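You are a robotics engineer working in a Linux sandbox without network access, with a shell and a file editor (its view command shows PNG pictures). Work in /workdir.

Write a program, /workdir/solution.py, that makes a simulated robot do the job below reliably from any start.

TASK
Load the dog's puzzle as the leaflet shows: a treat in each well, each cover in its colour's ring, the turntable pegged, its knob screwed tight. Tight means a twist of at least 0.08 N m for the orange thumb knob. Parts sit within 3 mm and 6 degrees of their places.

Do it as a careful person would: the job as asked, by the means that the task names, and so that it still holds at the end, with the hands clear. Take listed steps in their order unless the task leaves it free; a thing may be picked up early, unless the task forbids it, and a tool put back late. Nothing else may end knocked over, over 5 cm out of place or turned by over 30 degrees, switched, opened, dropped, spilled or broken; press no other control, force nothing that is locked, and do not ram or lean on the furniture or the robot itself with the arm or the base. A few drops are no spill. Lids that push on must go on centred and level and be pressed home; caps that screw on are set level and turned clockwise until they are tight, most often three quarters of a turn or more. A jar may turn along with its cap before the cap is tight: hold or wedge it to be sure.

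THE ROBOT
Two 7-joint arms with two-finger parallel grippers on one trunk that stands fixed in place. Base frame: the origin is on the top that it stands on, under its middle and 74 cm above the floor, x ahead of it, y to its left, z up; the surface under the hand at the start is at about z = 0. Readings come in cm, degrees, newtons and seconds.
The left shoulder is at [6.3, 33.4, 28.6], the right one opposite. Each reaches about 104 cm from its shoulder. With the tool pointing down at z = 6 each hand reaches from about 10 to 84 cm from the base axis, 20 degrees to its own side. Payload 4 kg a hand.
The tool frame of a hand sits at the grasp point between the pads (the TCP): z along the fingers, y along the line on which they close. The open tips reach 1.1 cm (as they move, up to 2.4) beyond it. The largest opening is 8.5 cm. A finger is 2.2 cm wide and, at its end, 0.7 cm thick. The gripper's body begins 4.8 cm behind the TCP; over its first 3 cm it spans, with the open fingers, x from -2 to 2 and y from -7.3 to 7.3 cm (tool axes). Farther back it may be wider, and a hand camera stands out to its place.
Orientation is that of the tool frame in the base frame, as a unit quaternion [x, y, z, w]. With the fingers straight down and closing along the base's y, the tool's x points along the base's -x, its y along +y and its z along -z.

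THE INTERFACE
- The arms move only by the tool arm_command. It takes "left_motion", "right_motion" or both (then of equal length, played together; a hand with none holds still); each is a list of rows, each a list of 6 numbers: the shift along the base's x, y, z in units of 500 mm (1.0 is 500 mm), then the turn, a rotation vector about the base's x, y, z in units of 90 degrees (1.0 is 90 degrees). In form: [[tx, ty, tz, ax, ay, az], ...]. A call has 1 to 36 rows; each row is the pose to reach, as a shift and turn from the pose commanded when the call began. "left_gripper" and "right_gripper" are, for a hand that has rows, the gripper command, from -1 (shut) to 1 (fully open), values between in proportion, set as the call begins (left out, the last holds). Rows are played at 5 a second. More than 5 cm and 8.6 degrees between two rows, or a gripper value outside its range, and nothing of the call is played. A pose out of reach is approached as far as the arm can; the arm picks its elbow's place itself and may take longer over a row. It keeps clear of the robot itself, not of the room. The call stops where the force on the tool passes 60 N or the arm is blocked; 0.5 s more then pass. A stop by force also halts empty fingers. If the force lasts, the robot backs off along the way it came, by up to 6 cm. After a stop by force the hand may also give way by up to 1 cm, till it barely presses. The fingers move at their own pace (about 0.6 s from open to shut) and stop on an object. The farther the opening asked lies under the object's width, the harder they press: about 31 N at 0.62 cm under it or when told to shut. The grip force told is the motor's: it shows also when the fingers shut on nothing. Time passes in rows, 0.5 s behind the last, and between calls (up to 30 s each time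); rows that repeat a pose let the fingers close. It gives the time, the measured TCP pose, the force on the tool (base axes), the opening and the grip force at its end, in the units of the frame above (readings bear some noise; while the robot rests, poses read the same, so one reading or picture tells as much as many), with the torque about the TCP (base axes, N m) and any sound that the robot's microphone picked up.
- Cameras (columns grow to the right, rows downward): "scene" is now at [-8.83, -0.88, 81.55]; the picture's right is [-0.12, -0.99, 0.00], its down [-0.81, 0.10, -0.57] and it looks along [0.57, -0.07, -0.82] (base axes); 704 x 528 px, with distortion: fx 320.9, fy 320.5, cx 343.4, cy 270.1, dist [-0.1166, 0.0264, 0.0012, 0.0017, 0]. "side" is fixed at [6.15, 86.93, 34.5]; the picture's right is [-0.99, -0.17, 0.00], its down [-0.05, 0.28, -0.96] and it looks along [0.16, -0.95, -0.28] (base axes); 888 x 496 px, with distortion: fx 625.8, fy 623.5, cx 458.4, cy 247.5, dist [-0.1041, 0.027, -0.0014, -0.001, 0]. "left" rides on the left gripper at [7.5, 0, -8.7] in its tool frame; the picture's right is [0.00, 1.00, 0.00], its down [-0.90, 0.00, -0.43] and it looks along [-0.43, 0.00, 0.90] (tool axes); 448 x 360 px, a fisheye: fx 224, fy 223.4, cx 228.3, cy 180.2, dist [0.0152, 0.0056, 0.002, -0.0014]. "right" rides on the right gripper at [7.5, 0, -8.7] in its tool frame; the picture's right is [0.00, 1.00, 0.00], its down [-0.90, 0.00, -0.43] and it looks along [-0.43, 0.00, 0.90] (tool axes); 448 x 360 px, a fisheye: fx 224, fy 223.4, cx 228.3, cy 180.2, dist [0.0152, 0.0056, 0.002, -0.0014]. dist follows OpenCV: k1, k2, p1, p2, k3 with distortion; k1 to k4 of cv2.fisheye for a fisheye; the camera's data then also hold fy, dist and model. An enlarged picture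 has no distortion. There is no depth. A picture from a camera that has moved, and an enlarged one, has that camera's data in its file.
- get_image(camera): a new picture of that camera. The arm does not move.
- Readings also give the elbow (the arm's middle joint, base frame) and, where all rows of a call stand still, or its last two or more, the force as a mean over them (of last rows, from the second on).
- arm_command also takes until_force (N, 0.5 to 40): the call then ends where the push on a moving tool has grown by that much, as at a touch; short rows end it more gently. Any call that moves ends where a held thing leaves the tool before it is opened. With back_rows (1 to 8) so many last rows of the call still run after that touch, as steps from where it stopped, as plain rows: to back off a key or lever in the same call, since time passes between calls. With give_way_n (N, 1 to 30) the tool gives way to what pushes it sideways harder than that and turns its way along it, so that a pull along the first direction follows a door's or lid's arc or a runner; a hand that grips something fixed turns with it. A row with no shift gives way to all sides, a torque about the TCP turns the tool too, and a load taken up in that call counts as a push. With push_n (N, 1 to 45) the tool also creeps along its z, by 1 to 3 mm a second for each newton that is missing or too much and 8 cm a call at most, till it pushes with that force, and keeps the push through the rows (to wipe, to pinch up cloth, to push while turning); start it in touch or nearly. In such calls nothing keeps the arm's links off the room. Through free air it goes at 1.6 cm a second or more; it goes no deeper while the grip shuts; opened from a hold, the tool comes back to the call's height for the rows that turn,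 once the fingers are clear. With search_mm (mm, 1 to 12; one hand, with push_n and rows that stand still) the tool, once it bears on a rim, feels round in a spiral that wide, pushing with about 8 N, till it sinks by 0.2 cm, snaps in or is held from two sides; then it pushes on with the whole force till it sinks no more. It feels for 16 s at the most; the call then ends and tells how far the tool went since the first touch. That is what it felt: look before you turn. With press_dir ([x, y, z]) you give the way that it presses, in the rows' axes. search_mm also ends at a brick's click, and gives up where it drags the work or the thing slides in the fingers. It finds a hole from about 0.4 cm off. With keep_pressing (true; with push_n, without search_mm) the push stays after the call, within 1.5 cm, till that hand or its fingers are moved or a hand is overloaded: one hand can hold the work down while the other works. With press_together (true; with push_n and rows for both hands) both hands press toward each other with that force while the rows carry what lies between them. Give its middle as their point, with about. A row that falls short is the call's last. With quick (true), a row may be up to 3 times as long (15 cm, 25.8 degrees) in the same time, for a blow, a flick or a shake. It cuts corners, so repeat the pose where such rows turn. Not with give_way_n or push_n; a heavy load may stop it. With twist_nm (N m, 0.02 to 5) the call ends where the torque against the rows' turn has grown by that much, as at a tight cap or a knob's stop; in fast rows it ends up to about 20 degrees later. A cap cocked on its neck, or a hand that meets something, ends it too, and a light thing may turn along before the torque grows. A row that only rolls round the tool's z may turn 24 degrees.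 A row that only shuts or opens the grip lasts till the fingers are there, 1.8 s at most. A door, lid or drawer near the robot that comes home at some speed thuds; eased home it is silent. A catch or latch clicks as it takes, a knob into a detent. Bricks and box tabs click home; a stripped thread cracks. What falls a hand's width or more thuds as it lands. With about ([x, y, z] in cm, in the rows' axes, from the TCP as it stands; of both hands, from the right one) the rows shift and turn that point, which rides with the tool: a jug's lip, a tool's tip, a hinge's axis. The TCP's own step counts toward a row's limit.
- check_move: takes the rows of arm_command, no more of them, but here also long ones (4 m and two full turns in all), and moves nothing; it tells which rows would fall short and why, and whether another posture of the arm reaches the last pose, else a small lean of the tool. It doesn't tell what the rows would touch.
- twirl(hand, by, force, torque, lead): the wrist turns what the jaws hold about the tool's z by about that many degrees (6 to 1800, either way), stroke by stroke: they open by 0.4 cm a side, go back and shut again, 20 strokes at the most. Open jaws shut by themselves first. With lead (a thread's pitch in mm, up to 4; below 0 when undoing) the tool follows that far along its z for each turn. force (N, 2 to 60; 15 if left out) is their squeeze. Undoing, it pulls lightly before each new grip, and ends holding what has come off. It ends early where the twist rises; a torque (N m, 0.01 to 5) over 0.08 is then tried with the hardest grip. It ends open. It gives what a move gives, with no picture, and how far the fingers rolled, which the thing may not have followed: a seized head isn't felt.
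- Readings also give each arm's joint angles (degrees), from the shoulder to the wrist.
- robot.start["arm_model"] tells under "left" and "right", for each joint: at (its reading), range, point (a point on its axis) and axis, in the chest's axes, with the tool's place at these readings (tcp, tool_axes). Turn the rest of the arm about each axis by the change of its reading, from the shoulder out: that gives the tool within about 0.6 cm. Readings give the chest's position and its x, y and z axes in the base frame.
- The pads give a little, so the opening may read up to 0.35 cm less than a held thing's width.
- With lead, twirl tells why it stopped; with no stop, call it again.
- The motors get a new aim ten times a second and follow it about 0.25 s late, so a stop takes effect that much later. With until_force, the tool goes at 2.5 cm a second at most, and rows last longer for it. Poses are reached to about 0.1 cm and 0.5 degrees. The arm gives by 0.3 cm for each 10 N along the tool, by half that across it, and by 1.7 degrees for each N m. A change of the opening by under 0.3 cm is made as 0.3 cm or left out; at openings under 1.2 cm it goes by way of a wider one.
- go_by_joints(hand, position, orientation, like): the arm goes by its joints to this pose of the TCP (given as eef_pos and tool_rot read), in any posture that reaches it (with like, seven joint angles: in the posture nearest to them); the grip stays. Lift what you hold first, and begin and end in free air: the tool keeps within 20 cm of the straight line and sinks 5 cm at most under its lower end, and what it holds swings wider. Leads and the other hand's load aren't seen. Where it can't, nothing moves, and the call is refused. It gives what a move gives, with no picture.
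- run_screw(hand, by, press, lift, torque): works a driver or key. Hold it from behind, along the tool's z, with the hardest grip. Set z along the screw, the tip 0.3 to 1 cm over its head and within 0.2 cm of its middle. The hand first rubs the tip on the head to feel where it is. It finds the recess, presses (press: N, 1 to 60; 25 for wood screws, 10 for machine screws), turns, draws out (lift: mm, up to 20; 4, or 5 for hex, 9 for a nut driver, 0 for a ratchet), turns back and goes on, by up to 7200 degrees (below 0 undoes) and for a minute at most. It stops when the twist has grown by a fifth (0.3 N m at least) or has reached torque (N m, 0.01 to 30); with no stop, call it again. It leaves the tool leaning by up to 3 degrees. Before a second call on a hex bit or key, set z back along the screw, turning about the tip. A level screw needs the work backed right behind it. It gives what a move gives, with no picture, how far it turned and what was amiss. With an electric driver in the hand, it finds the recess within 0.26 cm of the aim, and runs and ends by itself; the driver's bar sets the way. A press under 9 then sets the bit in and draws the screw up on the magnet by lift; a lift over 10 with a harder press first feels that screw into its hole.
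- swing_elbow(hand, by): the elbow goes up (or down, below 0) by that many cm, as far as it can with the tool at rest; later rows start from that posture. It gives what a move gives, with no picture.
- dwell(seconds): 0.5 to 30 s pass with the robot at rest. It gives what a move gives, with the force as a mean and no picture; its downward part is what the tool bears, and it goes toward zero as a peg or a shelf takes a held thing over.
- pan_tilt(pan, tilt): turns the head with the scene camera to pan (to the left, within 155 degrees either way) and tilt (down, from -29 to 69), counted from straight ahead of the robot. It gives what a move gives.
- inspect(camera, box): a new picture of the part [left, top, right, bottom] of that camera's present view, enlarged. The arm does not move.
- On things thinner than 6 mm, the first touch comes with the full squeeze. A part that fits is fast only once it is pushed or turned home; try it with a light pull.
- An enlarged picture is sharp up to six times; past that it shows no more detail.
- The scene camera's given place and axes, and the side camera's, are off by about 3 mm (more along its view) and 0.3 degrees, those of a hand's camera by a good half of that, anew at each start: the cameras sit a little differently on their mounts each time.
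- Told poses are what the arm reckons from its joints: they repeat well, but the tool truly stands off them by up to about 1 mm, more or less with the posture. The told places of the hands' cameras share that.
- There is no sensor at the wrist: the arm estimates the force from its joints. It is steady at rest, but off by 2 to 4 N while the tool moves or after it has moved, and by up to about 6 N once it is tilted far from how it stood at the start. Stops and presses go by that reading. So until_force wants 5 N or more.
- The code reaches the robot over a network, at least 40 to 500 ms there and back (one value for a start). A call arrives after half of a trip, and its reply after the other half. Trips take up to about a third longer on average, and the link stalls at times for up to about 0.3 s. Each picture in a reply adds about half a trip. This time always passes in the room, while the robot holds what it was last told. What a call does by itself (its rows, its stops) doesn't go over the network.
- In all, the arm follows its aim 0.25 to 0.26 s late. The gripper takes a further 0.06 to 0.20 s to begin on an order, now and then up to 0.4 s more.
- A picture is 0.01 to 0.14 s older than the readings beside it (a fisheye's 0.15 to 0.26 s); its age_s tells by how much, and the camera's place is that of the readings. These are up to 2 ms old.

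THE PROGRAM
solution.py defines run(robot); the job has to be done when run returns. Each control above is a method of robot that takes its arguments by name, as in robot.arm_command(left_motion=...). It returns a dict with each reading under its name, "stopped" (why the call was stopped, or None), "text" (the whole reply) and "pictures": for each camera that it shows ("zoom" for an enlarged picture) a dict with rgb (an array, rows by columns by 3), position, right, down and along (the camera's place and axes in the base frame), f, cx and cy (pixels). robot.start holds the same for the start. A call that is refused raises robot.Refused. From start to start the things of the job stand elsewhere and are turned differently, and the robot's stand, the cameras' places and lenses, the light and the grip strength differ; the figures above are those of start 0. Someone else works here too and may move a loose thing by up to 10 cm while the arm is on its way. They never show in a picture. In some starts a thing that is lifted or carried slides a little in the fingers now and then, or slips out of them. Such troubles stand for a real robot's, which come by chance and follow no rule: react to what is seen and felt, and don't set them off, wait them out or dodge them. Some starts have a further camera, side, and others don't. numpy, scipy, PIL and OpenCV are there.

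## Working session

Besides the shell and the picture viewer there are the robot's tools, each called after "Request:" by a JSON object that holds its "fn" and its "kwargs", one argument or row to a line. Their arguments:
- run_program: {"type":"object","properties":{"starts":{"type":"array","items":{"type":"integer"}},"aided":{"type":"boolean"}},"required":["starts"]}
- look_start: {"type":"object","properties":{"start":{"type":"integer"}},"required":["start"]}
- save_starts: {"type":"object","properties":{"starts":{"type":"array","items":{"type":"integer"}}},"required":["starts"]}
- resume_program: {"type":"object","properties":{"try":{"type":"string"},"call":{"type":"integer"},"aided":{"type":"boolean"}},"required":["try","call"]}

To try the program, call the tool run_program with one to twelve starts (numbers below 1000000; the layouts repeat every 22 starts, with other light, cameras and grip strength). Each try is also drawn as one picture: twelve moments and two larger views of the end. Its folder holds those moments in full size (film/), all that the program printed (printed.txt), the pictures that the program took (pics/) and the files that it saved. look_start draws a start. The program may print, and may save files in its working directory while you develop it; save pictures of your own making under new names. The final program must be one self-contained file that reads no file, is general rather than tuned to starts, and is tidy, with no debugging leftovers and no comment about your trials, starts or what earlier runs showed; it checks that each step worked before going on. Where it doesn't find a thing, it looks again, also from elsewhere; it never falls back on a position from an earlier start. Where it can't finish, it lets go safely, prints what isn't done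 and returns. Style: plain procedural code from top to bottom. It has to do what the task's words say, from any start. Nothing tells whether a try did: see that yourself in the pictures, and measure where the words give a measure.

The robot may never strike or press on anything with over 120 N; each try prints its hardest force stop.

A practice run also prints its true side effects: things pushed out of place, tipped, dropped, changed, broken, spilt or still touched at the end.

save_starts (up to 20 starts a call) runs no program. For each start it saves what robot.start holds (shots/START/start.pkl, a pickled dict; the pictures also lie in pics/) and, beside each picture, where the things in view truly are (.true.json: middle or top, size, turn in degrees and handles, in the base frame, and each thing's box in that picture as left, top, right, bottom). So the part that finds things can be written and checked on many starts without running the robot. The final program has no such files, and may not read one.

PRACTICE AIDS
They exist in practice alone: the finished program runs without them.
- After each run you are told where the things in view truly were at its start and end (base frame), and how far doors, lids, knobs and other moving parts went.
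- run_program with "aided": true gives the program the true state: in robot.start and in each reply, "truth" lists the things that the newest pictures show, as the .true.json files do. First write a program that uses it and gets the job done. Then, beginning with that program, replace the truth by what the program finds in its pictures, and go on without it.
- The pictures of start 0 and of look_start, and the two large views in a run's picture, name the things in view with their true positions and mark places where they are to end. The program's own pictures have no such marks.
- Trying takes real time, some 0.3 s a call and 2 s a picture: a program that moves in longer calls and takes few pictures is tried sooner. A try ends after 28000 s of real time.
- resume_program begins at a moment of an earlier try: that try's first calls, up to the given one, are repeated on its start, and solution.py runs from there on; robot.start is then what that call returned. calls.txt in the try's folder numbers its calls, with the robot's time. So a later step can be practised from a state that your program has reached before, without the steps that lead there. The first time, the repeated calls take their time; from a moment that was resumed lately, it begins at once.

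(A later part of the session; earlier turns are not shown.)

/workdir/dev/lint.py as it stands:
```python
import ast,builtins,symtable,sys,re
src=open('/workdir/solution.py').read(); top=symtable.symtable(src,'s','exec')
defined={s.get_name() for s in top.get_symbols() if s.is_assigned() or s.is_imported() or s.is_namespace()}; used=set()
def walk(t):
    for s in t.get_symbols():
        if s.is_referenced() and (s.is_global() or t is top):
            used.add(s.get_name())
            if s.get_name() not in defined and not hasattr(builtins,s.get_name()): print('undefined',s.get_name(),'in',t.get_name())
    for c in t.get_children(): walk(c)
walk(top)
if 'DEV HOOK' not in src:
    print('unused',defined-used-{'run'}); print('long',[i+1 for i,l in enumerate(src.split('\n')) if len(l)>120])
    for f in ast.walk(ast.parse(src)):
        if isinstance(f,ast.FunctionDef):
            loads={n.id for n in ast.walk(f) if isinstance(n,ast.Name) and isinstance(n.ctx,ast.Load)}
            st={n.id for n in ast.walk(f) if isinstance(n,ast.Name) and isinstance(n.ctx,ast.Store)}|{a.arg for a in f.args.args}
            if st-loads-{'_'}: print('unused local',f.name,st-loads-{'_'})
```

```bash
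cd /workdir && cp -r src backup/src_019 && ls backup dev && cat dev/build.sh && dev/build.sh clean && wc -l solution.py
```

```text
backup:
src_010
src_011
src_012
src_014
src_016
src_017
src_018
src_019

dev:
boardset.pkl
boardset.py
build.sh
col.py
drops.py
ed.py
events.py
exp_ref.py
explib.py
geo.py
harvest.py
hook.py
kin.py
kinmove.py
layouts.py
lib.py
lint.py
moves.py
replay.py
shapefit.py
shapefit2.py
shots.py
stack.py
story.py
#!/bin/bash
cd /workdir; cat src/[0-9]_*.py > solution.py; [ "$1" = clean ] || cat dev/hook.py >> solution.py; [ -n "$2" ] && cat $2 >> solution.py; python3 dev/lint.py; python3 -c "import ast;ast.parse(open('/workdir/solution.py').read())"; wc -l solution.py
unused set()
long []
1454 solution.py
1454 solution.py
```

```bash
cd /workdir && sed -n 1,420p solution.py
```

```text
"""Load the dog's puzzle: treats into the wells, then the turntable, its peg, its knob and the covers.

Lengths are in cm and angles in degrees. A pose is a 4 x 4 matrix. A thing's origin is the middle of
its foot (the board's is the foot of its post, on the top face). A hand's pose has its origin at the
TCP, x toward the hand's camera and z back along the wrist, so a hand that points down is upright.
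"""
import cv2
import numpy as np
from scipy.optimize import least_squares, linear_sum_assignment
from scipy.spatial.transform import Rotation


# ---------------------------------------------------------------- poses and shapes

def pose_at(place, yaw=0.0, tilt=0.0):
    """The pose at a place, tilted about its own y and turned about the vertical."""
    pose = np.eye(4)
    pose[:3, :3] = Rotation.from_euler("ZY", [yaw, tilt], degrees=True).as_matrix()
    pose[:3, 3] = place
    return pose


def nudged(pose, change):
    """The pose shifted by change[:3] and turned about its origin by the rotation vector change[3:]."""
    new = pose.copy()
    new[:3, :3] = Rotation.from_rotvec(change[3:], degrees=True).as_matrix() @ pose[:3, :3]
    new[:3, 3] += change[:3]
    return new


def raised(pose, height):
    new = pose.copy()
    new[..., 2, 3] += height
    return new


def carried(pose, points):
    """Points given in a pose's own axes, in the axes that the pose is given in."""
    return np.asarray(points, float) @ pose[:3, :3].T + pose[:3, 3]


def heading(pose):
    return np.degrees(np.arctan2(-pose[0, 1], pose[1, 1]))


def lean(pose):
    return np.degrees(np.arccos(np.clip(pose[2, 2], -1, 1)))


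def sine(angle):
    return np.sin(np.radians(angle))


def wrapped(angle, period=360.0):
    return (angle + period / 2) % period - period / 2


def circle(radius, z=0.0, centre=(0.0, 0.0), count=60):
    angle = np.linspace(0, 2 * np.pi, count, endpoint=False)
    return np.c_[centre[0] + radius * np.cos(angle), centre[1] + radius * np.sin(angle), np.full(count, z)]


def lathed(*profile):
    return np.vstack([circle(radius, z) for radius, z in profile])


def oblong(x0, x1, y0, y1, corner=0.0, z=0.0):
    return np.vstack([circle(corner, z, (x, y), 24)
                      for x in (x0 + corner, x1 - corner) for y in (y0 + corner, y1 - corner)])


BOARD_TOP = 3.2
BOARD_OUTLINE = (-8.9, 22.7, -8.8, 8.8)
PLAIN_WELLS = [(-4.5, 0.0), (2.25, 3.9)]
RINGS = [(12.3, 4.6), (12.3, -4.6), (18.5, 0.0)]
PEG_HOLE = (0.0, -4.5)
DISC_TOP = 0.67     # of the turntable, over its foot
COVERS = ["green cover", "yellow cover", "red cover"]
COVER_LYING = 102   # the lean of a cover that lies on its tapered side

# A shape is a list of convex bodies, each with +1 where it has the thing's colour and -1 for a hole in that.
COVER_SHAPE = [(lathed((2.31, 0), (2.35, 0.3), (2.35, 1.8), (2.12, 3.35), (1.97, 3.6), (1.75, 3.7)), 1)]
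SHAPES = {
    "board": [(np.vstack([oblong(*BOARD_OUTLINE, 1.2, z) for z in (0, -BOARD_TOP)]), 1),
              (circle(0.745, 0, PEG_HOLE), -1), (lathed((0.4, 2.2), (0.4, 3.25)), -1)]
             + [(circle(1.78, 0, well), -1) for well in PLAIN_WELLS]
             + [(circle(3.1, 0, ring), -1) for ring in RINGS],
    "turntable": [(lathed((7.5, 0), (7.5, 0.6), (7.42, DISC_TOP)), 1), (circle(0.76, 2.05), -1),
                  (circle(0.71, DISC_TOP, PEG_HOLE), -1), (circle(1.6, DISC_TOP, (4.5, 0)), -1),
                  (circle(0.68, DISC_TOP, (-4.5, -0.58)), -1), (circle(0.68, DISC_TOP, (2.26, 3.35)), -1)],
    "peg": [(lathed((0.5, 0), (0.6, 0.19), (0.6, 2.4)), 1),
            (lathed((1.1, 2.4), (1.1, 4.82), (0.97, 5.05), (0.74, 5.2)), 1)],
    "knob": [(lathed((1.6, 0), (1.6, 1.6), (1.4, 1.78)), 1)],
    "treat": [(np.vstack([oblong(-half, half, -half, half, half - 0.55, z)
                          for half, z in ((0.7, 0.02), (0.85, 0.25), (0.85, 1.45), (0.7, 1.68))]), 1)],
    "leaflet": [(np.array([[0, -21, 0], [0, 21, 0], [14.7, 21, 26.5], [14.7, -21, 26.5]]), 1)],
    **dict.fromkeys(COVERS, COVER_SHAPE),
}
ROUGHNESS = {"knob": 0.035, "treat": 0.02, "leaflet": 0.08}

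# Hue from, hue to, saturation from, saturation to, least brightness; after balancing on the table's wood.
COLOURS = {
    "wood": (21.5, 33, 0.27, 0.56, 0.12), "brown": (8, 20.5, 0.34, 1, 0.08), "red": (-20, 10, 0.38, 1, 0.12),
    "orange": (14, 34, 0.57, 1, 0.2), "yellow": (37, 70, 0.33, 1, 0.2), "green": (80, 150, 0.22, 1, 0.12),
    "teal": (160, 215, 0.24, 1, 0.22), "purple": (245, 325, 0.18, 1, 0.1), "pale": (-180, 360, 0, 0.26, 0.42),
    "paper": (-180, 360, 0, 0.33, 0.35),
}
WOOD = np.array([1.0, 0.762, 0.58])

# Colour, width and height of each thing.
THINGS = {
    "board": ("teal", 17.6, 0.0), "leaflet": ("paper", 42.0, 26.5), "stand": ("teal", 4.8, 3.0),
    "turntable": ("pale", 15.0, 2.05), "peg": ("purple", 2.2, 5.2), "knob": ("orange", 3.2, 1.8),
    "treat": ("brown", 1.7, 1.7), **{cover: (cover.split()[0], 4.7, 3.7) for cover in COVERS},
}

# How far up its axis a part is gripped, and how wide it is there.
BITES = {"treat": (1.55, 1.7), "turntable": (1.55, 3.8), "peg": (3.8, 2.2), "knob": (1.5, 3.2),
         **dict.fromkeys(COVERS, (1.8, 4.7))}

# The height of a part's foot over the board's top where it may first touch, and where it is to be let go.
HEIGHTS = {"treat": (-2.2, -2.2), "turntable": (3.25, 0.0), "peg": (DISC_TOP, -1.7), "knob": (3.25, 3.0),
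           **dict.fromkeys(COVERS, (0.0, -0.7))}

READINGS = {}   # the robot's latest readings
GAINS = {}      # camera: colour gains
MOUNTS = {}     # hand: its camera's pose in its axes
FIXTURES = {}   # the poses of the board, the leaflet and the corner of the walls; the table's size and bare spots
LOOSE = {}      # name: poses of the things that lie about
SEATS = {}      # name: the places on the board that are still to be filled
PLACED = []     # (name, pose on the board) of the parts that are in place
TRIED = []      # (hand, pose) of the grips tried, and the moves that failed, for the part in turn


# ---------------------------------------------------------------- pictures

def project(picture, points):
    """The pixels of points; far outside the picture for points that are not before the camera."""
    camera = picture["pose"]
    x, y, z = np.moveaxis((points - camera[:3, 3]) @ camera[:3, :3], -1, 0)
    k = picture.get("dist")
    if picture.get("model") == "fisheye":
        radius = np.hypot(x, y) + 1e-9
        angle = np.arctan2(radius, z)
        scale = angle * np.polyval([k[3], k[2], k[1], k[0], 1], angle ** 2) / radius
        u, v, hidden = x * scale, y * scale, angle > 1.08
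    else:
        u, v = x / np.maximum(z, 0.1), y / np.maximum(z, 0.1)
        square = u * u + v * v
        hidden = square > 3
        if k is not None:
            scale = np.polyval([k[4], k[1], k[0], 1], square)
            u, v = (u * scale + 2 * k[2] * u * v + k[3] * (square + 2 * u * u),
                    v * scale + 2 * k[3] * u * v + k[2] * (square + 2 * v * v))
    pixels = np.stack([picture["cx"] + picture["f"] * u,
                       picture["cy"] + picture.get("fy", picture["f"]) * v], -1)
    return np.where(hidden[..., None], -1e4, pixels)


def sampled(image, pixels, outside=0.0):
    return cv2.remap(image, pixels.astype(np.float32), None, cv2.INTER_LINEAR, borderValue=outside)


def told_pose(raw):
    pose = np.eye(4)
    pose[:3] = np.c_[raw["right"], raw["down"], raw["along"], raw["position"]]
    return pose


def prepared(raw, gain=(1.0, 1.0, 1.0), fix=np.eye(4)):
    """A picture with its colours balanced and with its camera's pose, which is the told one moved by fix."""
    smooth = cv2.GaussianBlur((raw["rgb"] * np.array(gain) / 255).astype(np.float32), (0, 0), 0.8)
    return {**raw, "pose": fix @ told_pose(raw), "gain": gain, "fix": fix, "smooth": smooth,
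            "hsv": cv2.cvtColor(smooth, cv2.COLOR_RGB2HSV)}


def mask(picture, colour):
    low, high, least, most, bright = COLOURS[colour]
    hue, saturation, value = np.moveaxis(picture["hsv"], -1, 0)
    return (((hue - low) % 360 <= high - low) & (saturation >= least) & (saturation <= most)
            & (value >= bright)).astype(np.float32)


def grid(centre, half, step, z):
    """A level square of points; columns run along x and rows along y."""
    ticks = np.arange(-half, half + step / 2, step)
    x, y = np.meshgrid(centre[0] + ticks, centre[1] + ticks)
    return np.dstack([x, y, np.full_like(x, z)])


def colour_map(view, colour, points):
    """Which points of a grid have a colour (NaN where unseen). A view is a list of pictures from one place."""
    result = np.full(points.shape[:2], np.nan, np.float32)
    for picture in view:
        part = sampled(mask(picture, colour), project(picture, points), np.nan)
        result = np.where(np.isnan(part), result, part)
    return result


def colour_gain(raw):
    """The gains that take a camera's colour cast off the wooden table."""
    picture = prepared(raw)
    pixels = project(picture, grid((30, 0), 30, 0.5, 0))
    hue, saturation, value = np.moveaxis(sampled(picture["hsv"], pixels), -1, 0)
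    wooden = (hue > 16) & (hue < 38) & (saturation > 0.22) & (saturation < 0.64) & (value > 0.15)
    if wooden.sum() < 200:
        return np.ones(3)
    wood = sampled(picture["smooth"], pixels)[wooden]
    return WOOD / np.median(wood / wood[:, :1], axis=0)


def disc(width, step):
    size = int(width / step) // 2 * 2 + 1
    return cv2.getStructuringElement(cv2.MORPH_ELLIPSE, (size, size))


def patches(view, colour, points, thinnest):
    """The patches of a colour on a grid, as (middle, area, grid points)."""
    step = points[0, 1, 0] - points[0, 0, 0]
    found = (colour_map(view, colour, points) > 0.5).astype(np.uint8)
    count, labels = cv2.connectedComponents(cv2.morphologyEx(found, cv2.MORPH_OPEN, disc(thinnest, step)))
    groups = [points[labels == label] for label in range(1, count)]
    return [(group.mean(0), len(group) * step ** 2, group) for group in groups]


def match(view, layers, points, yaws):
    """The level pose at which a pattern agrees best with a view, and how well (1 at the most).

    Each layer names colours, and lists convex outlines with the weight that these colours have there.
    """
    step = points[0, 1, 0] - points[0, 0, 0]
    half = int(max(np.hypot(*outline[:, :2].T).max() for _, areas in layers for outline, _ in areas) / step) + 1
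    maps = [np.pad(np.nan_to_num(sum(colour_map(view, colour, points) for colour in colours)), half)
            for colours, _ in layers]
    best = (-np.inf, None)
    for yaw in yaws:
        score, full = 0.0, 0.0
        for found, (_, areas) in zip(maps, layers):
            pattern = np.zeros((2 * half + 1, 2 * half + 1), np.float32)
            for outline, weight in areas:
                corners = (carried(pose_at((0, 0, 0), yaw), outline)[:, :2] / step + half) * 16
                cv2.fillConvexPoly(pattern, cv2.convexHull(corners.astype(np.int32)), weight, shift=4)
            score = score + cv2.matchTemplate(found, pattern, cv2.TM_CCORR)
            full += pattern.clip(0).sum()
        if score.max() / full > best[0]:
            best = (score.max() / full, pose_at(points.reshape(-1, 3)[score.argmax()], yaw))
    return best


def outline_points(shape, eye):
    """Points along a shape's edges as seen from eye: the points, steps along the edges, and their sides."""
    flats = [((body - eye)[:, :2] / np.maximum(eye[2] - body[:, 2:], 0.5)).astype(np.float32) for body, _ in shape]
    hulls = [cv2.convexHull(flat, returnPoints=False)[:, 0] for flat in flats]
    points, steps, sides = [], [], []
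    for index, ((body, side), hull) in enumerate(zip(shape, hulls)):
        loop = body[np.r_[hull, hull[0]]]
        run = np.r_[0, np.cumsum(np.linalg.norm(np.diff(loop, axis=0), axis=1))]
        marks = np.linspace(0, run[-1], int(40 + 2 * run[-1]), endpoint=False)
        here, ahead, behind = (np.stack([np.interp(marks + shift, run, loop[:, axis], period=run[-1])
                                         for axis in range(3)], 1) for shift in (0, 0.05, -0.05))
        free = np.ones(len(here), bool)
        for other, (_, other_side) in enumerate(shape):
            if other != index and side > 0 and other_side > 0:
                flat = (here - eye)[:, :2] / np.maximum(eye[2] - here[:, 2:], 0.5)
                free &= [cv2.pointPolygonTest(flats[other][hulls[other]], tuple(point), False) < 0 for point in flat]
        points.append(here[free])
        steps.append((ahead - behind)[free])
        sides.append(np.full(free.sum(), side))
    return np.vstack(points), np.vstack(steps), np.concatenate(sides)


def find_edges(picture, name, pose, reach):
    """Look across a thing's outline for the picture's edges, within reach (cm) of where the pose puts them.

    With a long reach only edges of its colour count. Gives the outline's points in the thing's own axes,
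    the edges' pixels, their normals, their uncertainty in pixels, and the number of points in view.
    """
    eye = picture["pose"][:3, 3]
    points, steps, sides = outline_points([(carried(pose, body), side) for body, side in SHAPES[name]], eye)
    pixels = project(picture, points)
    normals = (project(picture, points + 0.1 * steps) - pixels) @ [[0, 1], [-1, 0]] * sides[:, None]
    length = np.linalg.norm(normals, axis=1)
    inside = ((pixels > 4) & (pixels < np.array(picture["rgb"].shape[1::-1]) - 5)).all(1) & (length > 0)
    points, pixels, normals = points[inside], pixels[inside], normals[inside] / length[inside, None]
    if not len(points):
        return points, pixels, normals, np.zeros(0), 0
    scale = picture["f"] / np.linalg.norm(points - eye, axis=1)
    span = int(max(2 * reach * np.median(scale), 5))
    lines = pixels[:, None] + normals[:, None] * np.arange(-span - 4, span + 5)[:, None] / 2
    colours = sampled(picture["smooth"], lines, (np.nan,) * 3)
    strength = np.nan_to_num(np.linalg.norm(colours[:, 6:-2] - colours[:, 2:-6], axis=2))
    if reach > 0.2:
        own = sampled(mask(picture, THINGS[name][0]), lines)
        nearness = 1 - 0.5 * np.linspace(-1, 1, 2 * span + 1) ** 2
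        strength = np.sqrt(strength) * own[:, :-8] * (1 - own[:, 8:]) * nearness
    peak = strength.argmax(1).clip(1, 2 * span - 1)
    before, at, after = (strength[np.arange(len(peak)), peak + shift] for shift in (-1, 0, 1))
    offset = (peak - span + (after - before) / (2 * (2 * at - before - after) + 1e-9)) / 2
    good = (at >= before) & (at >= after) & (at > 0.03)
    return (carried(np.linalg.inv(pose), points[good]), (pixels + normals * offset[:, None])[good], normals[good],
            (0.3 + ROUGHNESS.get(name, 0.012) * scale)[good], len(points))


def fit(pictures, name, pose, spread, reach, mount_spread=np.zeros(6)):
    """Move a thing's pose till its outline lies on the pictures' edges, which lie within reach (cm).

    The spreads tell how far the shift and turn of the thing, and of the camera on its mount, may be
    off (0 holds one fixed). Gives the pose, the share of the outline that found an edge, and the camera's move.
    """
    spread = np.r_[spread, mount_spread]
    free = spread > 0
    change = np.zeros(12)

    def remounted():
        mount = nudged(np.eye(4), change[6:])
        return [{**picture, "pose": picture["pose"] @ mount} for picture in pictures]

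    def misses():
        moved = nudged(pose, change[:6])
        return np.concatenate([((project(picture, carried(moved, points)) - pixels) * normals).sum(1) / noise
                               for picture, (points, pixels, normals, noise, _) in zip(remounted(), edges)])

    def residuals(scaled):
        change[free] = scaled * spread[free]
        miss = misses()
        return np.r_[np.sign(miss) * slack * np.sqrt(np.log1p((miss / slack) ** 2)), 3 * scaled]

    for reach in (reach, reach / 2, min(reach / 2, 0.25), 0.12, 0.06):
        edges = [find_edges(picture, name, nudged(pose, change[:6]), reach) for picture in remounted()]
        slack = 1 + 12 * reach
        change[free] = least_squares(residuals, change[free] / spread[free], max_nfev=15).x * spread[free]
    share = (np.abs(misses()) < 2.5).sum() / max(sum(edge[4] for edge in edges), 50)
    return nudged(pose, change[:6]), share, nudged(np.eye(4), change[6:])


# ---------------------------------------------------------------- reach and room

SIDES = {"left": 1, "right": -1}
SHOULDER = np.array([6.0, 33.0, 28.58])
UPPER_ARM, FOREARM, WRIST = 42.1, 31.45, 30.95
ELBOW_RADIUS = 6.5
TOOL = np.diag([1.0, -1.0, -1.0])   # the robot's tool axes in a hand's axes
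CAMERA = np.array([7.5, 0, 8.7])    # about where a hand's camera sits, in the hand's axes
CARRY_HEIGHT = 9.5                  # of a carried part's foot: above all that stands on the board


def hand_pose(hand):
    pose = pose_at(READINGS[hand + "_eef_pos"])
    pose[:3, :3] = Rotation.from_quat(READINGS[hand + "_tool_rot"]).as_matrix() @ TOOL
    return pose


def parking_pose(hand):
    return pose_at((32, 32 * SIDES[hand], 62), 0, -30)


def joints_for(hand, poses):
    """The joint angles that reach each of the poses with the elbow straight up."""
    side = SIDES[hand]
    wrist = poses[:, :3, 3] + WRIST * poses[:, :3, 2] - SHOULDER * (1, side, 1)
    span = np.linalg.norm(wrist, axis=1)
    swing = np.arctan2(wrist[:, 1], wrist[:, 0])
    bend = np.arccos(np.clip((span ** 2 - UPPER_ARM ** 2 - FOREARM ** 2) / (2 * UPPER_ARM * FOREARM), -1, 1))
    dip = np.arccos(wrist[:, 2] / span) - np.arctan2(FOREARM * np.sin(bend), UPPER_ARM + FOREARM * np.cos(bend))
    forearm = Rotation.from_euler("ZY", np.c_[swing, dip + bend])
    twist, nod, roll = (forearm.inv() * Rotation.from_matrix(poses[:, :3, :3] @ TOOL)).as_euler("ZYZ").T
    return wrapped(np.degrees(np.c_[-side * swing, dip, 0 * dip, bend, side * twist, nod, side * roll + np.pi]))


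def poses_for(hand, joints):
    """The hand's poses for rows of joint angles with the elbow straight up."""
    side = SIDES[hand]
    swing, dip, _, bend, twist, nod, roll = np.radians(joints).T
    upper = Rotation.from_euler("ZY", np.c_[-side * swing, dip])
    forearm = Rotation.from_euler("ZY", np.c_[-side * swing, dip + bend])
    tool = forearm * Rotation.from_euler("ZYZ", np.c_[side * twist, nod, side * roll + np.pi])
    poses = np.tile(np.eye(4), (len(joints), 1, 1))
    poses[:, :3, :3] = tool.as_matrix() @ TOOL
    poses[:, :3, 3] = (SHOULDER * (1, side, 1) + upper.apply((0, 0, UPPER_ARM)) + forearm.apply((0, 0, FOREARM))
                       + tool.apply((0, 0, WRIST)))
    return poses


def elbow_room(hand, joints):
    """How far the elbow is from the walls, for rows of joint angles."""
    upper = Rotation.from_euler("ZY", joints[:, :2] * (-SIDES[hand], 1), degrees=True)
    return wall_gap(SHOULDER * (1, SIDES[hand], 1) + upper.apply((0, 0, UPPER_ARM))) - ELBOW_RADIUS


def finger_length(opening):
    return 2.4 - 1.3 * (opening / 8.5) ** 3


def hand_balls(opening):
    """Balls (x, y, z, radius) that fill the fingers, the gripper, its camera and the wrist."""
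    half, tip = opening / 2, -finger_length(opening)
    balls = [(x, half + 0.35, tip + 0.35, 0.35) for x in (-0.75, 0.75)]
    balls += [(x, half + 0.7, tip + 1.2, 0.65) for x in (-0.45, 0.45)]
    balls += [(0, half + 0.7, tip + 3, 1.2), (0, half + 1.3, tip + 5, 1.7), (0, half / 2 + 3.6, 4.8, 2.0),
              (0, 4.2, 7.2, 2.4), (7.2, 1.0, 10.2, 2.6), (-3.8, 1.2, 11.0, 2.8), (4.2, 4.2, 15.5, 3.0)]
    balls += [(x, -y, z, radius) for x, y, z, radius in balls]
    return np.array(balls + [(0, 0, z, 4.8) for z in (10.5, 15, 20, 25, 31)])


def load_balls(name, held):
    """Balls that fill a held part, in the hand's axes."""
    return np.c_[carried(held, circle(max(THINGS[name][1] / 2 - 1, 0.1), 1, count=12)), np.ones(12)]


def middle(name, pose):
    return carried(pose, (0, 0, THINGS[name][2] / 2))


def lying_pose(name, place, yaw):
    """The pose of a part on its side, with its middle over a place on what it rests on."""
    _, width, height = THINGS[name]
    tilt = COVER_LYING if name in COVERS else 90
    return pose_at(np.add(place, (0, 0, width / 2)), yaw, tilt) @ pose_at((0, 0, -height / 2))
```

```bash
cd /workdir && sed -n 420,800p solution.py
```

```text
def upturned(name, pose):
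    return pose @ pose_at((0, 0, THINGS[name][2]), 0, 180)


def surface(name, pose):
    return np.vstack([carried(pose, body) for body, side in SHAPES[name] if side > 0])


def seat_pose(name, where):
    return FIXTURES["board"] @ pose_at((*where, HEIGHTS[name][1]))


def on_board(point):
    x0, x1, y0, y1 = BOARD_OUTLINE
    x, y, _ = carried(np.linalg.inv(FIXTURES["board"]), point)
    return x0 < x < x1 and y0 < y < y1


def pillars(besides):
    """Upright cylinders (x, y, radius, top) round the robot's columns and the parts, but for the part at besides."""
    board = FIXTURES["board"]
    result = [(6, 33, 6.5, 70), (6, -33, 6.5, 70), (0, 0, 7.5, 17), (-2, 0, 5, 90), (*board[:2, 3], 0.7, 6.5)]
    things = [(name, pose) for name in LOOSE for pose in LOOSE[name] if pose is not besides]
    for name, pose in things + [(name, board @ pose) for name, pose in PLACED]:
        _, width, height = THINGS[name]
        x, y, z = middle(name, pose)
        if name == "turntable":
            result += [(x, y, width / 2, pose[2, 3] + DISC_TOP), (x, y, 1.9, z + height / 2)]
        elif 45 < lean(pose) < 135:
            result.append((x, y, np.hypot(width, height) / 2, z + width / 2))
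        else:
            result.append((x, y, width * (0.7 if name == "treat" else 0.5), z + height / 2))
    return result


def beyond(*gaps):
    """The distance to a body from the distances to its faces, which stand square to each other."""
    return np.sqrt(sum(np.maximum(gap, 0) ** 2 for gap in gaps)) + np.minimum(np.max(gaps, axis=0), 0)


def wall_gap(points):
    x, y, _ = np.moveaxis(carried(np.linalg.inv(FIXTURES["corner"]), points), -1, 0)
    return np.minimum(-x, y)


def leaflet_gap(points):
    if "leaflet" not in FIXTURES:
        return np.full(points.shape[:-1], np.inf)
    x, y, z = np.moveaxis(carried(np.linalg.inv(FIXTURES["leaflet"]), points), -1, 0)
    return beyond(np.max([0.485 * z - 0.875 * x, z - 26.5, x - 19.5], axis=0), np.abs(y) - 21)


def room_at(points, besides=None):
    """How far points are from the walls, the leaflet, the board, the robot's columns and the parts."""
    x0, x1, y0, y1 = BOARD_OUTLINE
    x, y, z = np.moveaxis(carried(np.linalg.inv(FIXTURES["board"]), points), -1, 0)
    board = beyond(np.maximum(x0 - x, x - x1), np.maximum(y0 - y, y - y1), z)
    room = np.min([board, leaflet_gap(points), wall_gap(points)], axis=0)
    for x, y, radius, top in pillars(besides):
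        aside = np.hypot(points[..., 0] - x, points[..., 1] - y) - radius
        room = np.minimum(room, beyond(aside, points[..., 2] - top))
    return room


def crowding(poses, balls, besides=None):
    """A cost for each pose that grows as the balls come near to things; infinite where they would touch."""
    points = np.einsum("nij,bj->nbi", poses[:, :3, :3], balls[:, :3]) + poses[:, None, :3, 3]
    ease = (np.minimum(room_at(points, besides), points[..., 2]) - balls[:, 3]) / (0.15 + 0.7 * balls[:, 3])
    return np.where(ease.min(1) > 0.2, (np.maximum(1.3 - ease, 0) ** 2).sum(1), np.inf)


def strain(hand, poses):
    """A cost for each pose that grows toward the joints' limits and the elbow's; infinite where they are too near."""
    low, high = np.array([[-100, -50, -9, 15, -100, 8, -163], [100, 100, 9, 143, 100, 113, 163]])
    joints = joints_for(hand, poses)
    spare = np.c_[np.minimum(joints - low, high - joints), elbow_room(hand, joints)]
    cost = (np.maximum(1 - spare / (15, 10, 1, 10, 40, 10, 60, 3), 0) ** 2).sum(1)
    return np.where(spare.min(1) > 0, 2 * cost, np.inf)


def effort(hand, poses, opening, lift, besides=None):
    """The cost of going straight down by lift to each of the poses; higher where the like was tried in vain."""
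    cost = strain(hand, poses) + strain(hand, raised(poses, lift)) + np.arccos(poses[:, 2, 2].clip(-1, 1)) * 4
    for gap in (np.abs(poses - tried) for other, tried in TRIED if other == hand):
        cost += 6 * ((gap[:, :3, :3].max(axis=(1, 2)) < 0.4) & (gap[:, :2, 3].max(1) < 2))
    able = np.isfinite(cost)
    for height in (0, lift / 2, lift):
        cost[able] += crowding(raised(poses[able], height), hand_balls(opening), besides)
    return cost


def grip_poses(name, pose):
    """The hand poses in which a part can be gripped: across its axis, and not too far from upright."""
    bite = BITES[name][0]
    if lean(pose) > 135:
        pose, bite = upturned(name, pose), max(THINGS[name][2] - bite, 1.4)
    grips = np.array([pose @ pose_at((0, 0, bite + 0.7 * abs(sine(tilt))), yaw, tilt) @ pose_at((0, 0, 1.6))
                      for yaw in range(0, 360, 90 if name == "treat" else 15) for tilt in range(-88, 89, 8)])
    grips = grips[grips[:, 2, 2] > 0.6]
    return raised(grips, 0.7 * sine(lean(pose)) * np.abs(grips[:, 2, 0]))


def viewing_poses(name, places):
    """Where the hand looks at the board before it sets a part down; the turntable must not hide it."""
    back = places[:, :3, 0] * (1, 1, 0)
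    views = places.copy()
    views[:, :3, 3] -= back / np.linalg.norm(back, axis=1, keepdims=True) * (9 if name == "turntable" else 0)
    return views


def placings(hand, name, held, goal, besides=None):
    """For each pose of a part in the hand: the hand poses that bring it to the goal, and their costs."""
    seated = on_board(goal[:3, 3])
    spins = range(0, 360, {"turntable": 360, "treat": 90}.get(name, 15) if seated else 15)
    goals = np.array([goal @ pose_at((0, 0, 0), spin) for spin in spins])
    places = (goals[None] @ np.linalg.inv(held)[:, None]).reshape(-1, 4, 4)
    lift = CARRY_HEIGHT - goal[2, 3]
    if name == "treat":
        places[:, 2, 3] = np.maximum(places[:, 2, 3], BOARD_TOP * seated + 0.25 + finger_drop(places))
    cost = effort(hand, places, BITES[name][1] + 0.8, lift, besides)
    if name == "turntable" and seated:
        views = raised(viewing_poses(name, places), lift)
        cost += effort(hand, views, BITES[name][1], 0, besides) / 3
        cost += crowding(views @ held, load_balls(name, np.eye(4)), besides)
    if name == "knob" and seated:
        roll = joints_for(hand, places)[:, 6] * SIDES[hand]
        cost += np.where(places[:, 2, 2] > 0.998, ((roll + 100) / 40) ** 2, np.inf)
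    return places.reshape(len(held), -1, 4, 4), cost.reshape(len(held), -1)


def finger_drop(poses):
    """How far the shut fingers reach below the TCP."""
    return 2.4 * poses[..., 2, 2] + 1.1 * np.abs(poses[..., 2, 0])


def detour(hand, poses):
    """A small cost for calling on a parked hand, and for rolling its wrist to each of the poses."""
    return 0.5 * is_parked(hand) + np.abs(joints_for(hand, poses)[:, 6] - READINGS[hand + "_joint angles"][6]) / 200


def easiest(poses, opening, lift, besides=None):
    """The hand and the pose, out of several, that are easiest to go down to; two Nones if none is in reach."""
    costs = {hand: effort(hand, poses, opening, lift, besides) + detour(hand, poses) for hand in SIDES}
    hand = min(costs, key=lambda hand: costs[hand].min())
    return (hand, poses[costs[hand].argmin()]) if np.isfinite(costs[hand].min()) else (None, None)


def plan_move(name, pose, goal):
    """The cheapest way to take a part to a goal: (cost, hand, grip)."""
    best = (np.inf, None, None)
    grips = grip_poses(name, pose)
    for hand in SIDES:
        cost = effort(hand, grips, BITES[name][1] + 1.6, CARRY_HEIGHT - pose[2, 3], pose)
        able = np.argsort(cost)[:min(np.isfinite(cost).sum(), 120)]
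        if len(able):
            places, further = placings(hand, name, np.linalg.inv(grips[able]) @ pose, goal, pose)
            rolls = joints_for(hand, places.reshape(-1, 4, 4))[:, 6].reshape(further.shape)
            further += np.abs(rolls - joints_for(hand, grips[able])[:, 6:]) / 200
            total = cost[able] + further.min(1) + detour(hand, grips[able])
            if total.min() < best[0]:
                best = (total.min(), hand, grips[able[total.argmin()]])
    return best


def is_parked(hand):
    return np.linalg.norm(hand_pose(hand)[:3, 3] - parking_pose(hand)[:3, 3]) < 3


def free_spots(name, pose):
    """Poses in which to set a part down on bare table that both hands reach; on its side if it is upside down."""
    points, bare = FIXTURES["bare"]
    room = np.minimum(bare, room_at(points + (0, 0, 1), pose)) - THINGS[name][1] / 2
    ease = np.where(room > 1, np.minimum(room, 7) - np.hypot(points[:, 0] - 34, points[:, 1]) / 5, -np.inf)
    chosen = []
    while len(chosen) < 4 and np.isfinite(ease.max()):
        chosen.append(points[ease.argmax()])
        ease[np.linalg.norm(points - chosen[-1], axis=1) < 10] = -np.inf
    if lean(pose) > 135:
        return [lying_pose(name, point, yaw) for point in chosen for yaw in range(0, 360, 90)]
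    return [pose_at(point) for point in chosen]


def plan_step(name, pose, goal):
    """The next move for a part: (hand, grip, spot). The spot is None if it can go straight to its goal."""
    cost, hand, grip = plan_move(name, pose, goal)
    best = (cost, hand, grip, None)
    if cost > 25:
        for spot in free_spots(name, pose):
            cost, hand, grip = plan_move(name, pose, spot)
            if 15 + cost < best[0]:
                cost += 15 + min(plan_move(name, spot, goal)[0], 30)
                best = min(best, (cost, hand, grip, spot), key=lambda option: option[0])
    return best[1:]


def plan_drag(name, pose):
    """How to draw a part that the fingers can't get round toward free room: (hand, pose on its top, shift)."""
    points = surface(name, pose)
    top = points[points[:, 2] > points[:, 2].max() - 0.05].mean(0)
    shifts = circle(2.5, count=24)
    shift = shifts[room_at(middle(name, pose) + shifts, pose).argmax()]
    toward = np.degrees(np.arctan2(shift[1], shift[0]))
    touches = np.array([pose_at(top + shift / 8, toward, tilt) @ pose_at((0, 0, finger_length(0)), yaw)
                        for tilt in (0, 10, 20, 30) for yaw in range(0, 360, 15)])
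    return *easiest(touches, 0, CARRY_HEIGHT - pose[2, 3], pose), shift


def plan_way(hand, goal, balls, least):
    """Poses to pass by the joints on the way to a goal, clear of everything; None if there are none.

    The upper arm rises on the way by as little as will do, but by least degrees or more.
    """
    ends = joints_for(hand, np.array([hand_pose(hand), goal]))
    best = (np.inf, None)
    for rise, out in ((0, 0), (6, 0), (12, 0), (20, 0), (30, 0), (6, 12), (15, 12), (30, 12)):
        above = ends + np.array([-out, -rise, 0, 0, 0, rise, 0]) * (ends[:, 1:2] > 0)
        joints = np.vstack([np.linspace(a, b, 30) for a, b in ((ends[0], above[0]), above, (above[1], ends[1]))])
        poses = poses_for(hand, joints)
        points = np.einsum("nij,bj->nbi", poses[:, :3, :3], balls[:, :3]) + poses[:, None, :3, 3]
        room = (np.minimum(room_at(points), points[..., 2]) - balls[:, 3]).min(1)
        room = np.minimum(room, elbow_room(hand, joints))
        lack = max(min(2.0, room[0] - 0.3, room[-1] - 0.3) - room.min(), 0) + (rise + out) / 100
        if rise >= least and lack < best[0] and room.min() > min(room[0], np.clip(room[-1], 0, 0.6)) - 0.4:
            best = (lack, (list(poses_for(hand, above)) if rise else []) + [goal])
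    return best[1]


# ---------------------------------------------------------------- moving

def noted(reply):
    """Keep a call's readings. Gives the reason for which it was stopped, if it was."""
    READINGS.update(reply)
    return reply["stopped"]


def opening_of(hand):
    return READINGS[hand + "_gripper_width"]


def glide(robot, hand, goal, step=3.0, **options):
    """Move a hand to a pose along a straight line, by step cm a row."""
    now = hand_pose(hand)
    shift = goal[:3, 3] - now[:3, 3]
    turn = Rotation.from_matrix(goal[:3, :3] @ now[:3, :3].T).as_rotvec(degrees=True)
    count = int(np.clip(np.ceil(max(np.linalg.norm(shift) / step, np.linalg.norm(turn) / 6)), 1, 36))
    rows = np.outer(np.arange(1, count + 1) / count, np.r_[shift / 50, turn / 90])
    return noted(robot.arm_command(**{hand + "_motion": rows.tolist()}, **options))


def settle(robot, hand, goal, point):
    """Correct the hand till a point that rides with it is where the goal pose puts it."""
    for _ in range(5):
        miss = carried(goal, point) - carried(hand_pose(hand), point)
        if np.hypot(*miss[:2]) < 0.035 and abs(miss[2]) < 0.1:
            return
        glide(robot, hand, goal, 1.0)


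def set_opening(robot, hand, width):
    rows = {hand + "_motion": [[0.0] * 6] * 2, hand + "_gripper": float(np.clip(width / 4.25 - 1, -1, 1))}
    noted(robot.arm_command(**rows))


def rise(robot, hand, height):
    """Go straight up till the TCP is at this height at least."""
    now = hand_pose(hand)
    if now[2, 3] < height - 0.3:
        glide(robot, hand, raised(now, height - now[2, 3]), 1.5)


def swing(robot, hand, goal):
    """Go to a pose by the joints, with the elbow up. Tells whether the hand got there."""
    quaternion = Rotation.from_matrix(goal[:3, :3] @ TOOL).as_quat()
    try:
        return not noted(robot.go_by_joints(hand=hand, position=goal[:3, 3].tolist(), orientation=quaternion.tolist(),
                                            like=joints_for(hand, goal[None])[0].tolist()))
    except robot.Refused:
        return False


def follow(robot, hand, way):
    """Pass poses by the joints, in legs that stay near the straight line. Tells whether the hand got to the last."""
    for stop in way:
        start, end = joints_for(hand, np.array([hand_pose(hand), stop]))
        for pose in poses_for(hand, np.linspace(start, end, 2 + int(abs(end[0] - start[0]) / 55))[1:]):
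            if not swing(robot, hand, pose):
                return False
    return True


def go(robot, hand, goal, load=np.zeros((0, 4))):
    """Take a hand, and the balls that fill its load, through free air to a pose. Tells whether it got there."""
    for least in (0, 12, 30):
        way = plan_way(hand, goal, np.vstack([hand_balls(opening_of(hand)), load]), least)
        if way is not None and follow(robot, hand, way):
            return True
        if READINGS["stopped"]:
            break
    TRIED.append((hand, goal))
    return False


def park(robot, hand):
    """Bring a hand to its parking pose, high beside the table. Tells whether it is there."""
    for height in (CARRY_HEIGHT + 3, 25, 36):
        if not is_parked(hand):
            rise(robot, hand, height)
            go(robot, hand, parking_pose(hand))
    return is_parked(hand)


def travel(robot, hand, goal, load=np.zeros((0, 4))):
    """Park the other hand and take this one to a pose. Tells whether it got there."""
    if not all(park(robot, other) for other in SIDES if other != hand):
        return False
    return np.abs(hand_pose(hand) - goal)[:3].max() < 0.1 or go(robot, hand, goal, load)


def park_at_first(robot):
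    """Bring both arms to their parking poses from wherever they start, above all that may be on the table."""
    for hand in SIDES:
        rise(robot, hand, 38)
    for hand in 2 * sorted(SIDES, key=lambda hand: -SIDES[hand] * hand_pose(hand)[1, 3]):
        if not is_parked(hand):
            swing(robot, hand, parking_pose(hand))


# ---------------------------------------------------------------- finding things

PATTERNS = {
    "board": [(["teal"], [(oblong(-10.9, 24.7, -10.8, 10.8), -1), (oblong(*BOARD_OUTLINE), 1)]),
              (["red", "yellow", "green"], [(circle(3.1, 0, ring), 0.6) for ring in RINGS])],
    "turntable": [(["pale"], [(circle(9.5), -1), (circle(7.5), 1), (circle(1.65, 0, (4.5, 0)), -3),
                              (circle(0.75, 0, PEG_HOLE), -3)]),
                  (["teal"], [(circle(1.2, 0, paw), 2) for paw in ((-4.5, 0), (2.25, 3.9))])],
    "leaflet": [(["paper"], [(oblong(-10, 20, -27, 27), -1), (oblong(0, 20, -21, 21), 1)])],
}
LEVEL_SPREAD = np.array([1.0, 1.0, 0, 0, 0, 5.0])
WHOLE_TABLE = ((32, 0), 80)
LOOKOUTS = [(38, 8, 100, 0), (40, 38, 0, -10), (22, 5, 170, 15), (20, 42, 100, 35)]     # x, y, yaw, tilt: left hand
SURE, LIKELY = 0.7, 0.45    # shares of a part's outline that lie on a picture's edges
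TRAY_TOP = 0.4


def look(robot, camera):
    """A picture taken at rest."""
    noted(robot.dwell(seconds=0.5))
    raw = robot.get_image(camera=camera)["pictures"][camera]
    if camera not in GAINS:
        GAINS[camera] = colour_gain(raw)
    fix = np.eye(4)
    if camera in SIDES:
        MOUNTS.setdefault(camera, np.linalg.inv(hand_pose(camera)) @ told_pose(raw))
        fix = hand_pose(camera) @ MOUNTS[camera] @ np.linalg.inv(told_pose(raw))
    return {**prepared(raw, GAINS[camera], fix), "camera": camera}


def enlarged(robot, picture, point, radius):
    """The part of a picture's view round a point, enlarged; the picture itself if the point is out of view."""
    camera, size = picture["camera"], np.array(picture["rgb"].shape[1::-1])
    half = np.clip(radius * picture["f"] / np.linalg.norm(point - picture["pose"][:3, 3]), 36, size[1] / 2 - 1)
    centre = project(picture, point)
    if (centre < 0).any() or (centre > size).any():
        return picture
    centre = np.clip(centre, half, size - 1 - half)
    raw = robot.inspect(camera=camera, box=[int(edge) for edge in (*(centre - half), *(centre + half))])
    return prepared(raw["pictures"]["zoom"], picture["gain"], picture["fix"])


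def close_up(robot, picture, name, pose):
    return enlarged(robot, picture, middle(name, pose), 0.6 * max(THINGS[name][1:]) + 1.5)


def on_table(point):
    x, y, _ = carried(np.linalg.inv(FIXTURES["corner"]), point)
    return 4.5 < -x < FIXTURES["table"][0] - 3 and 4.5 < y < FIXTURES["table"][1]


def placed_pose(name):
    """The pose of a part that is in place, or None."""
```

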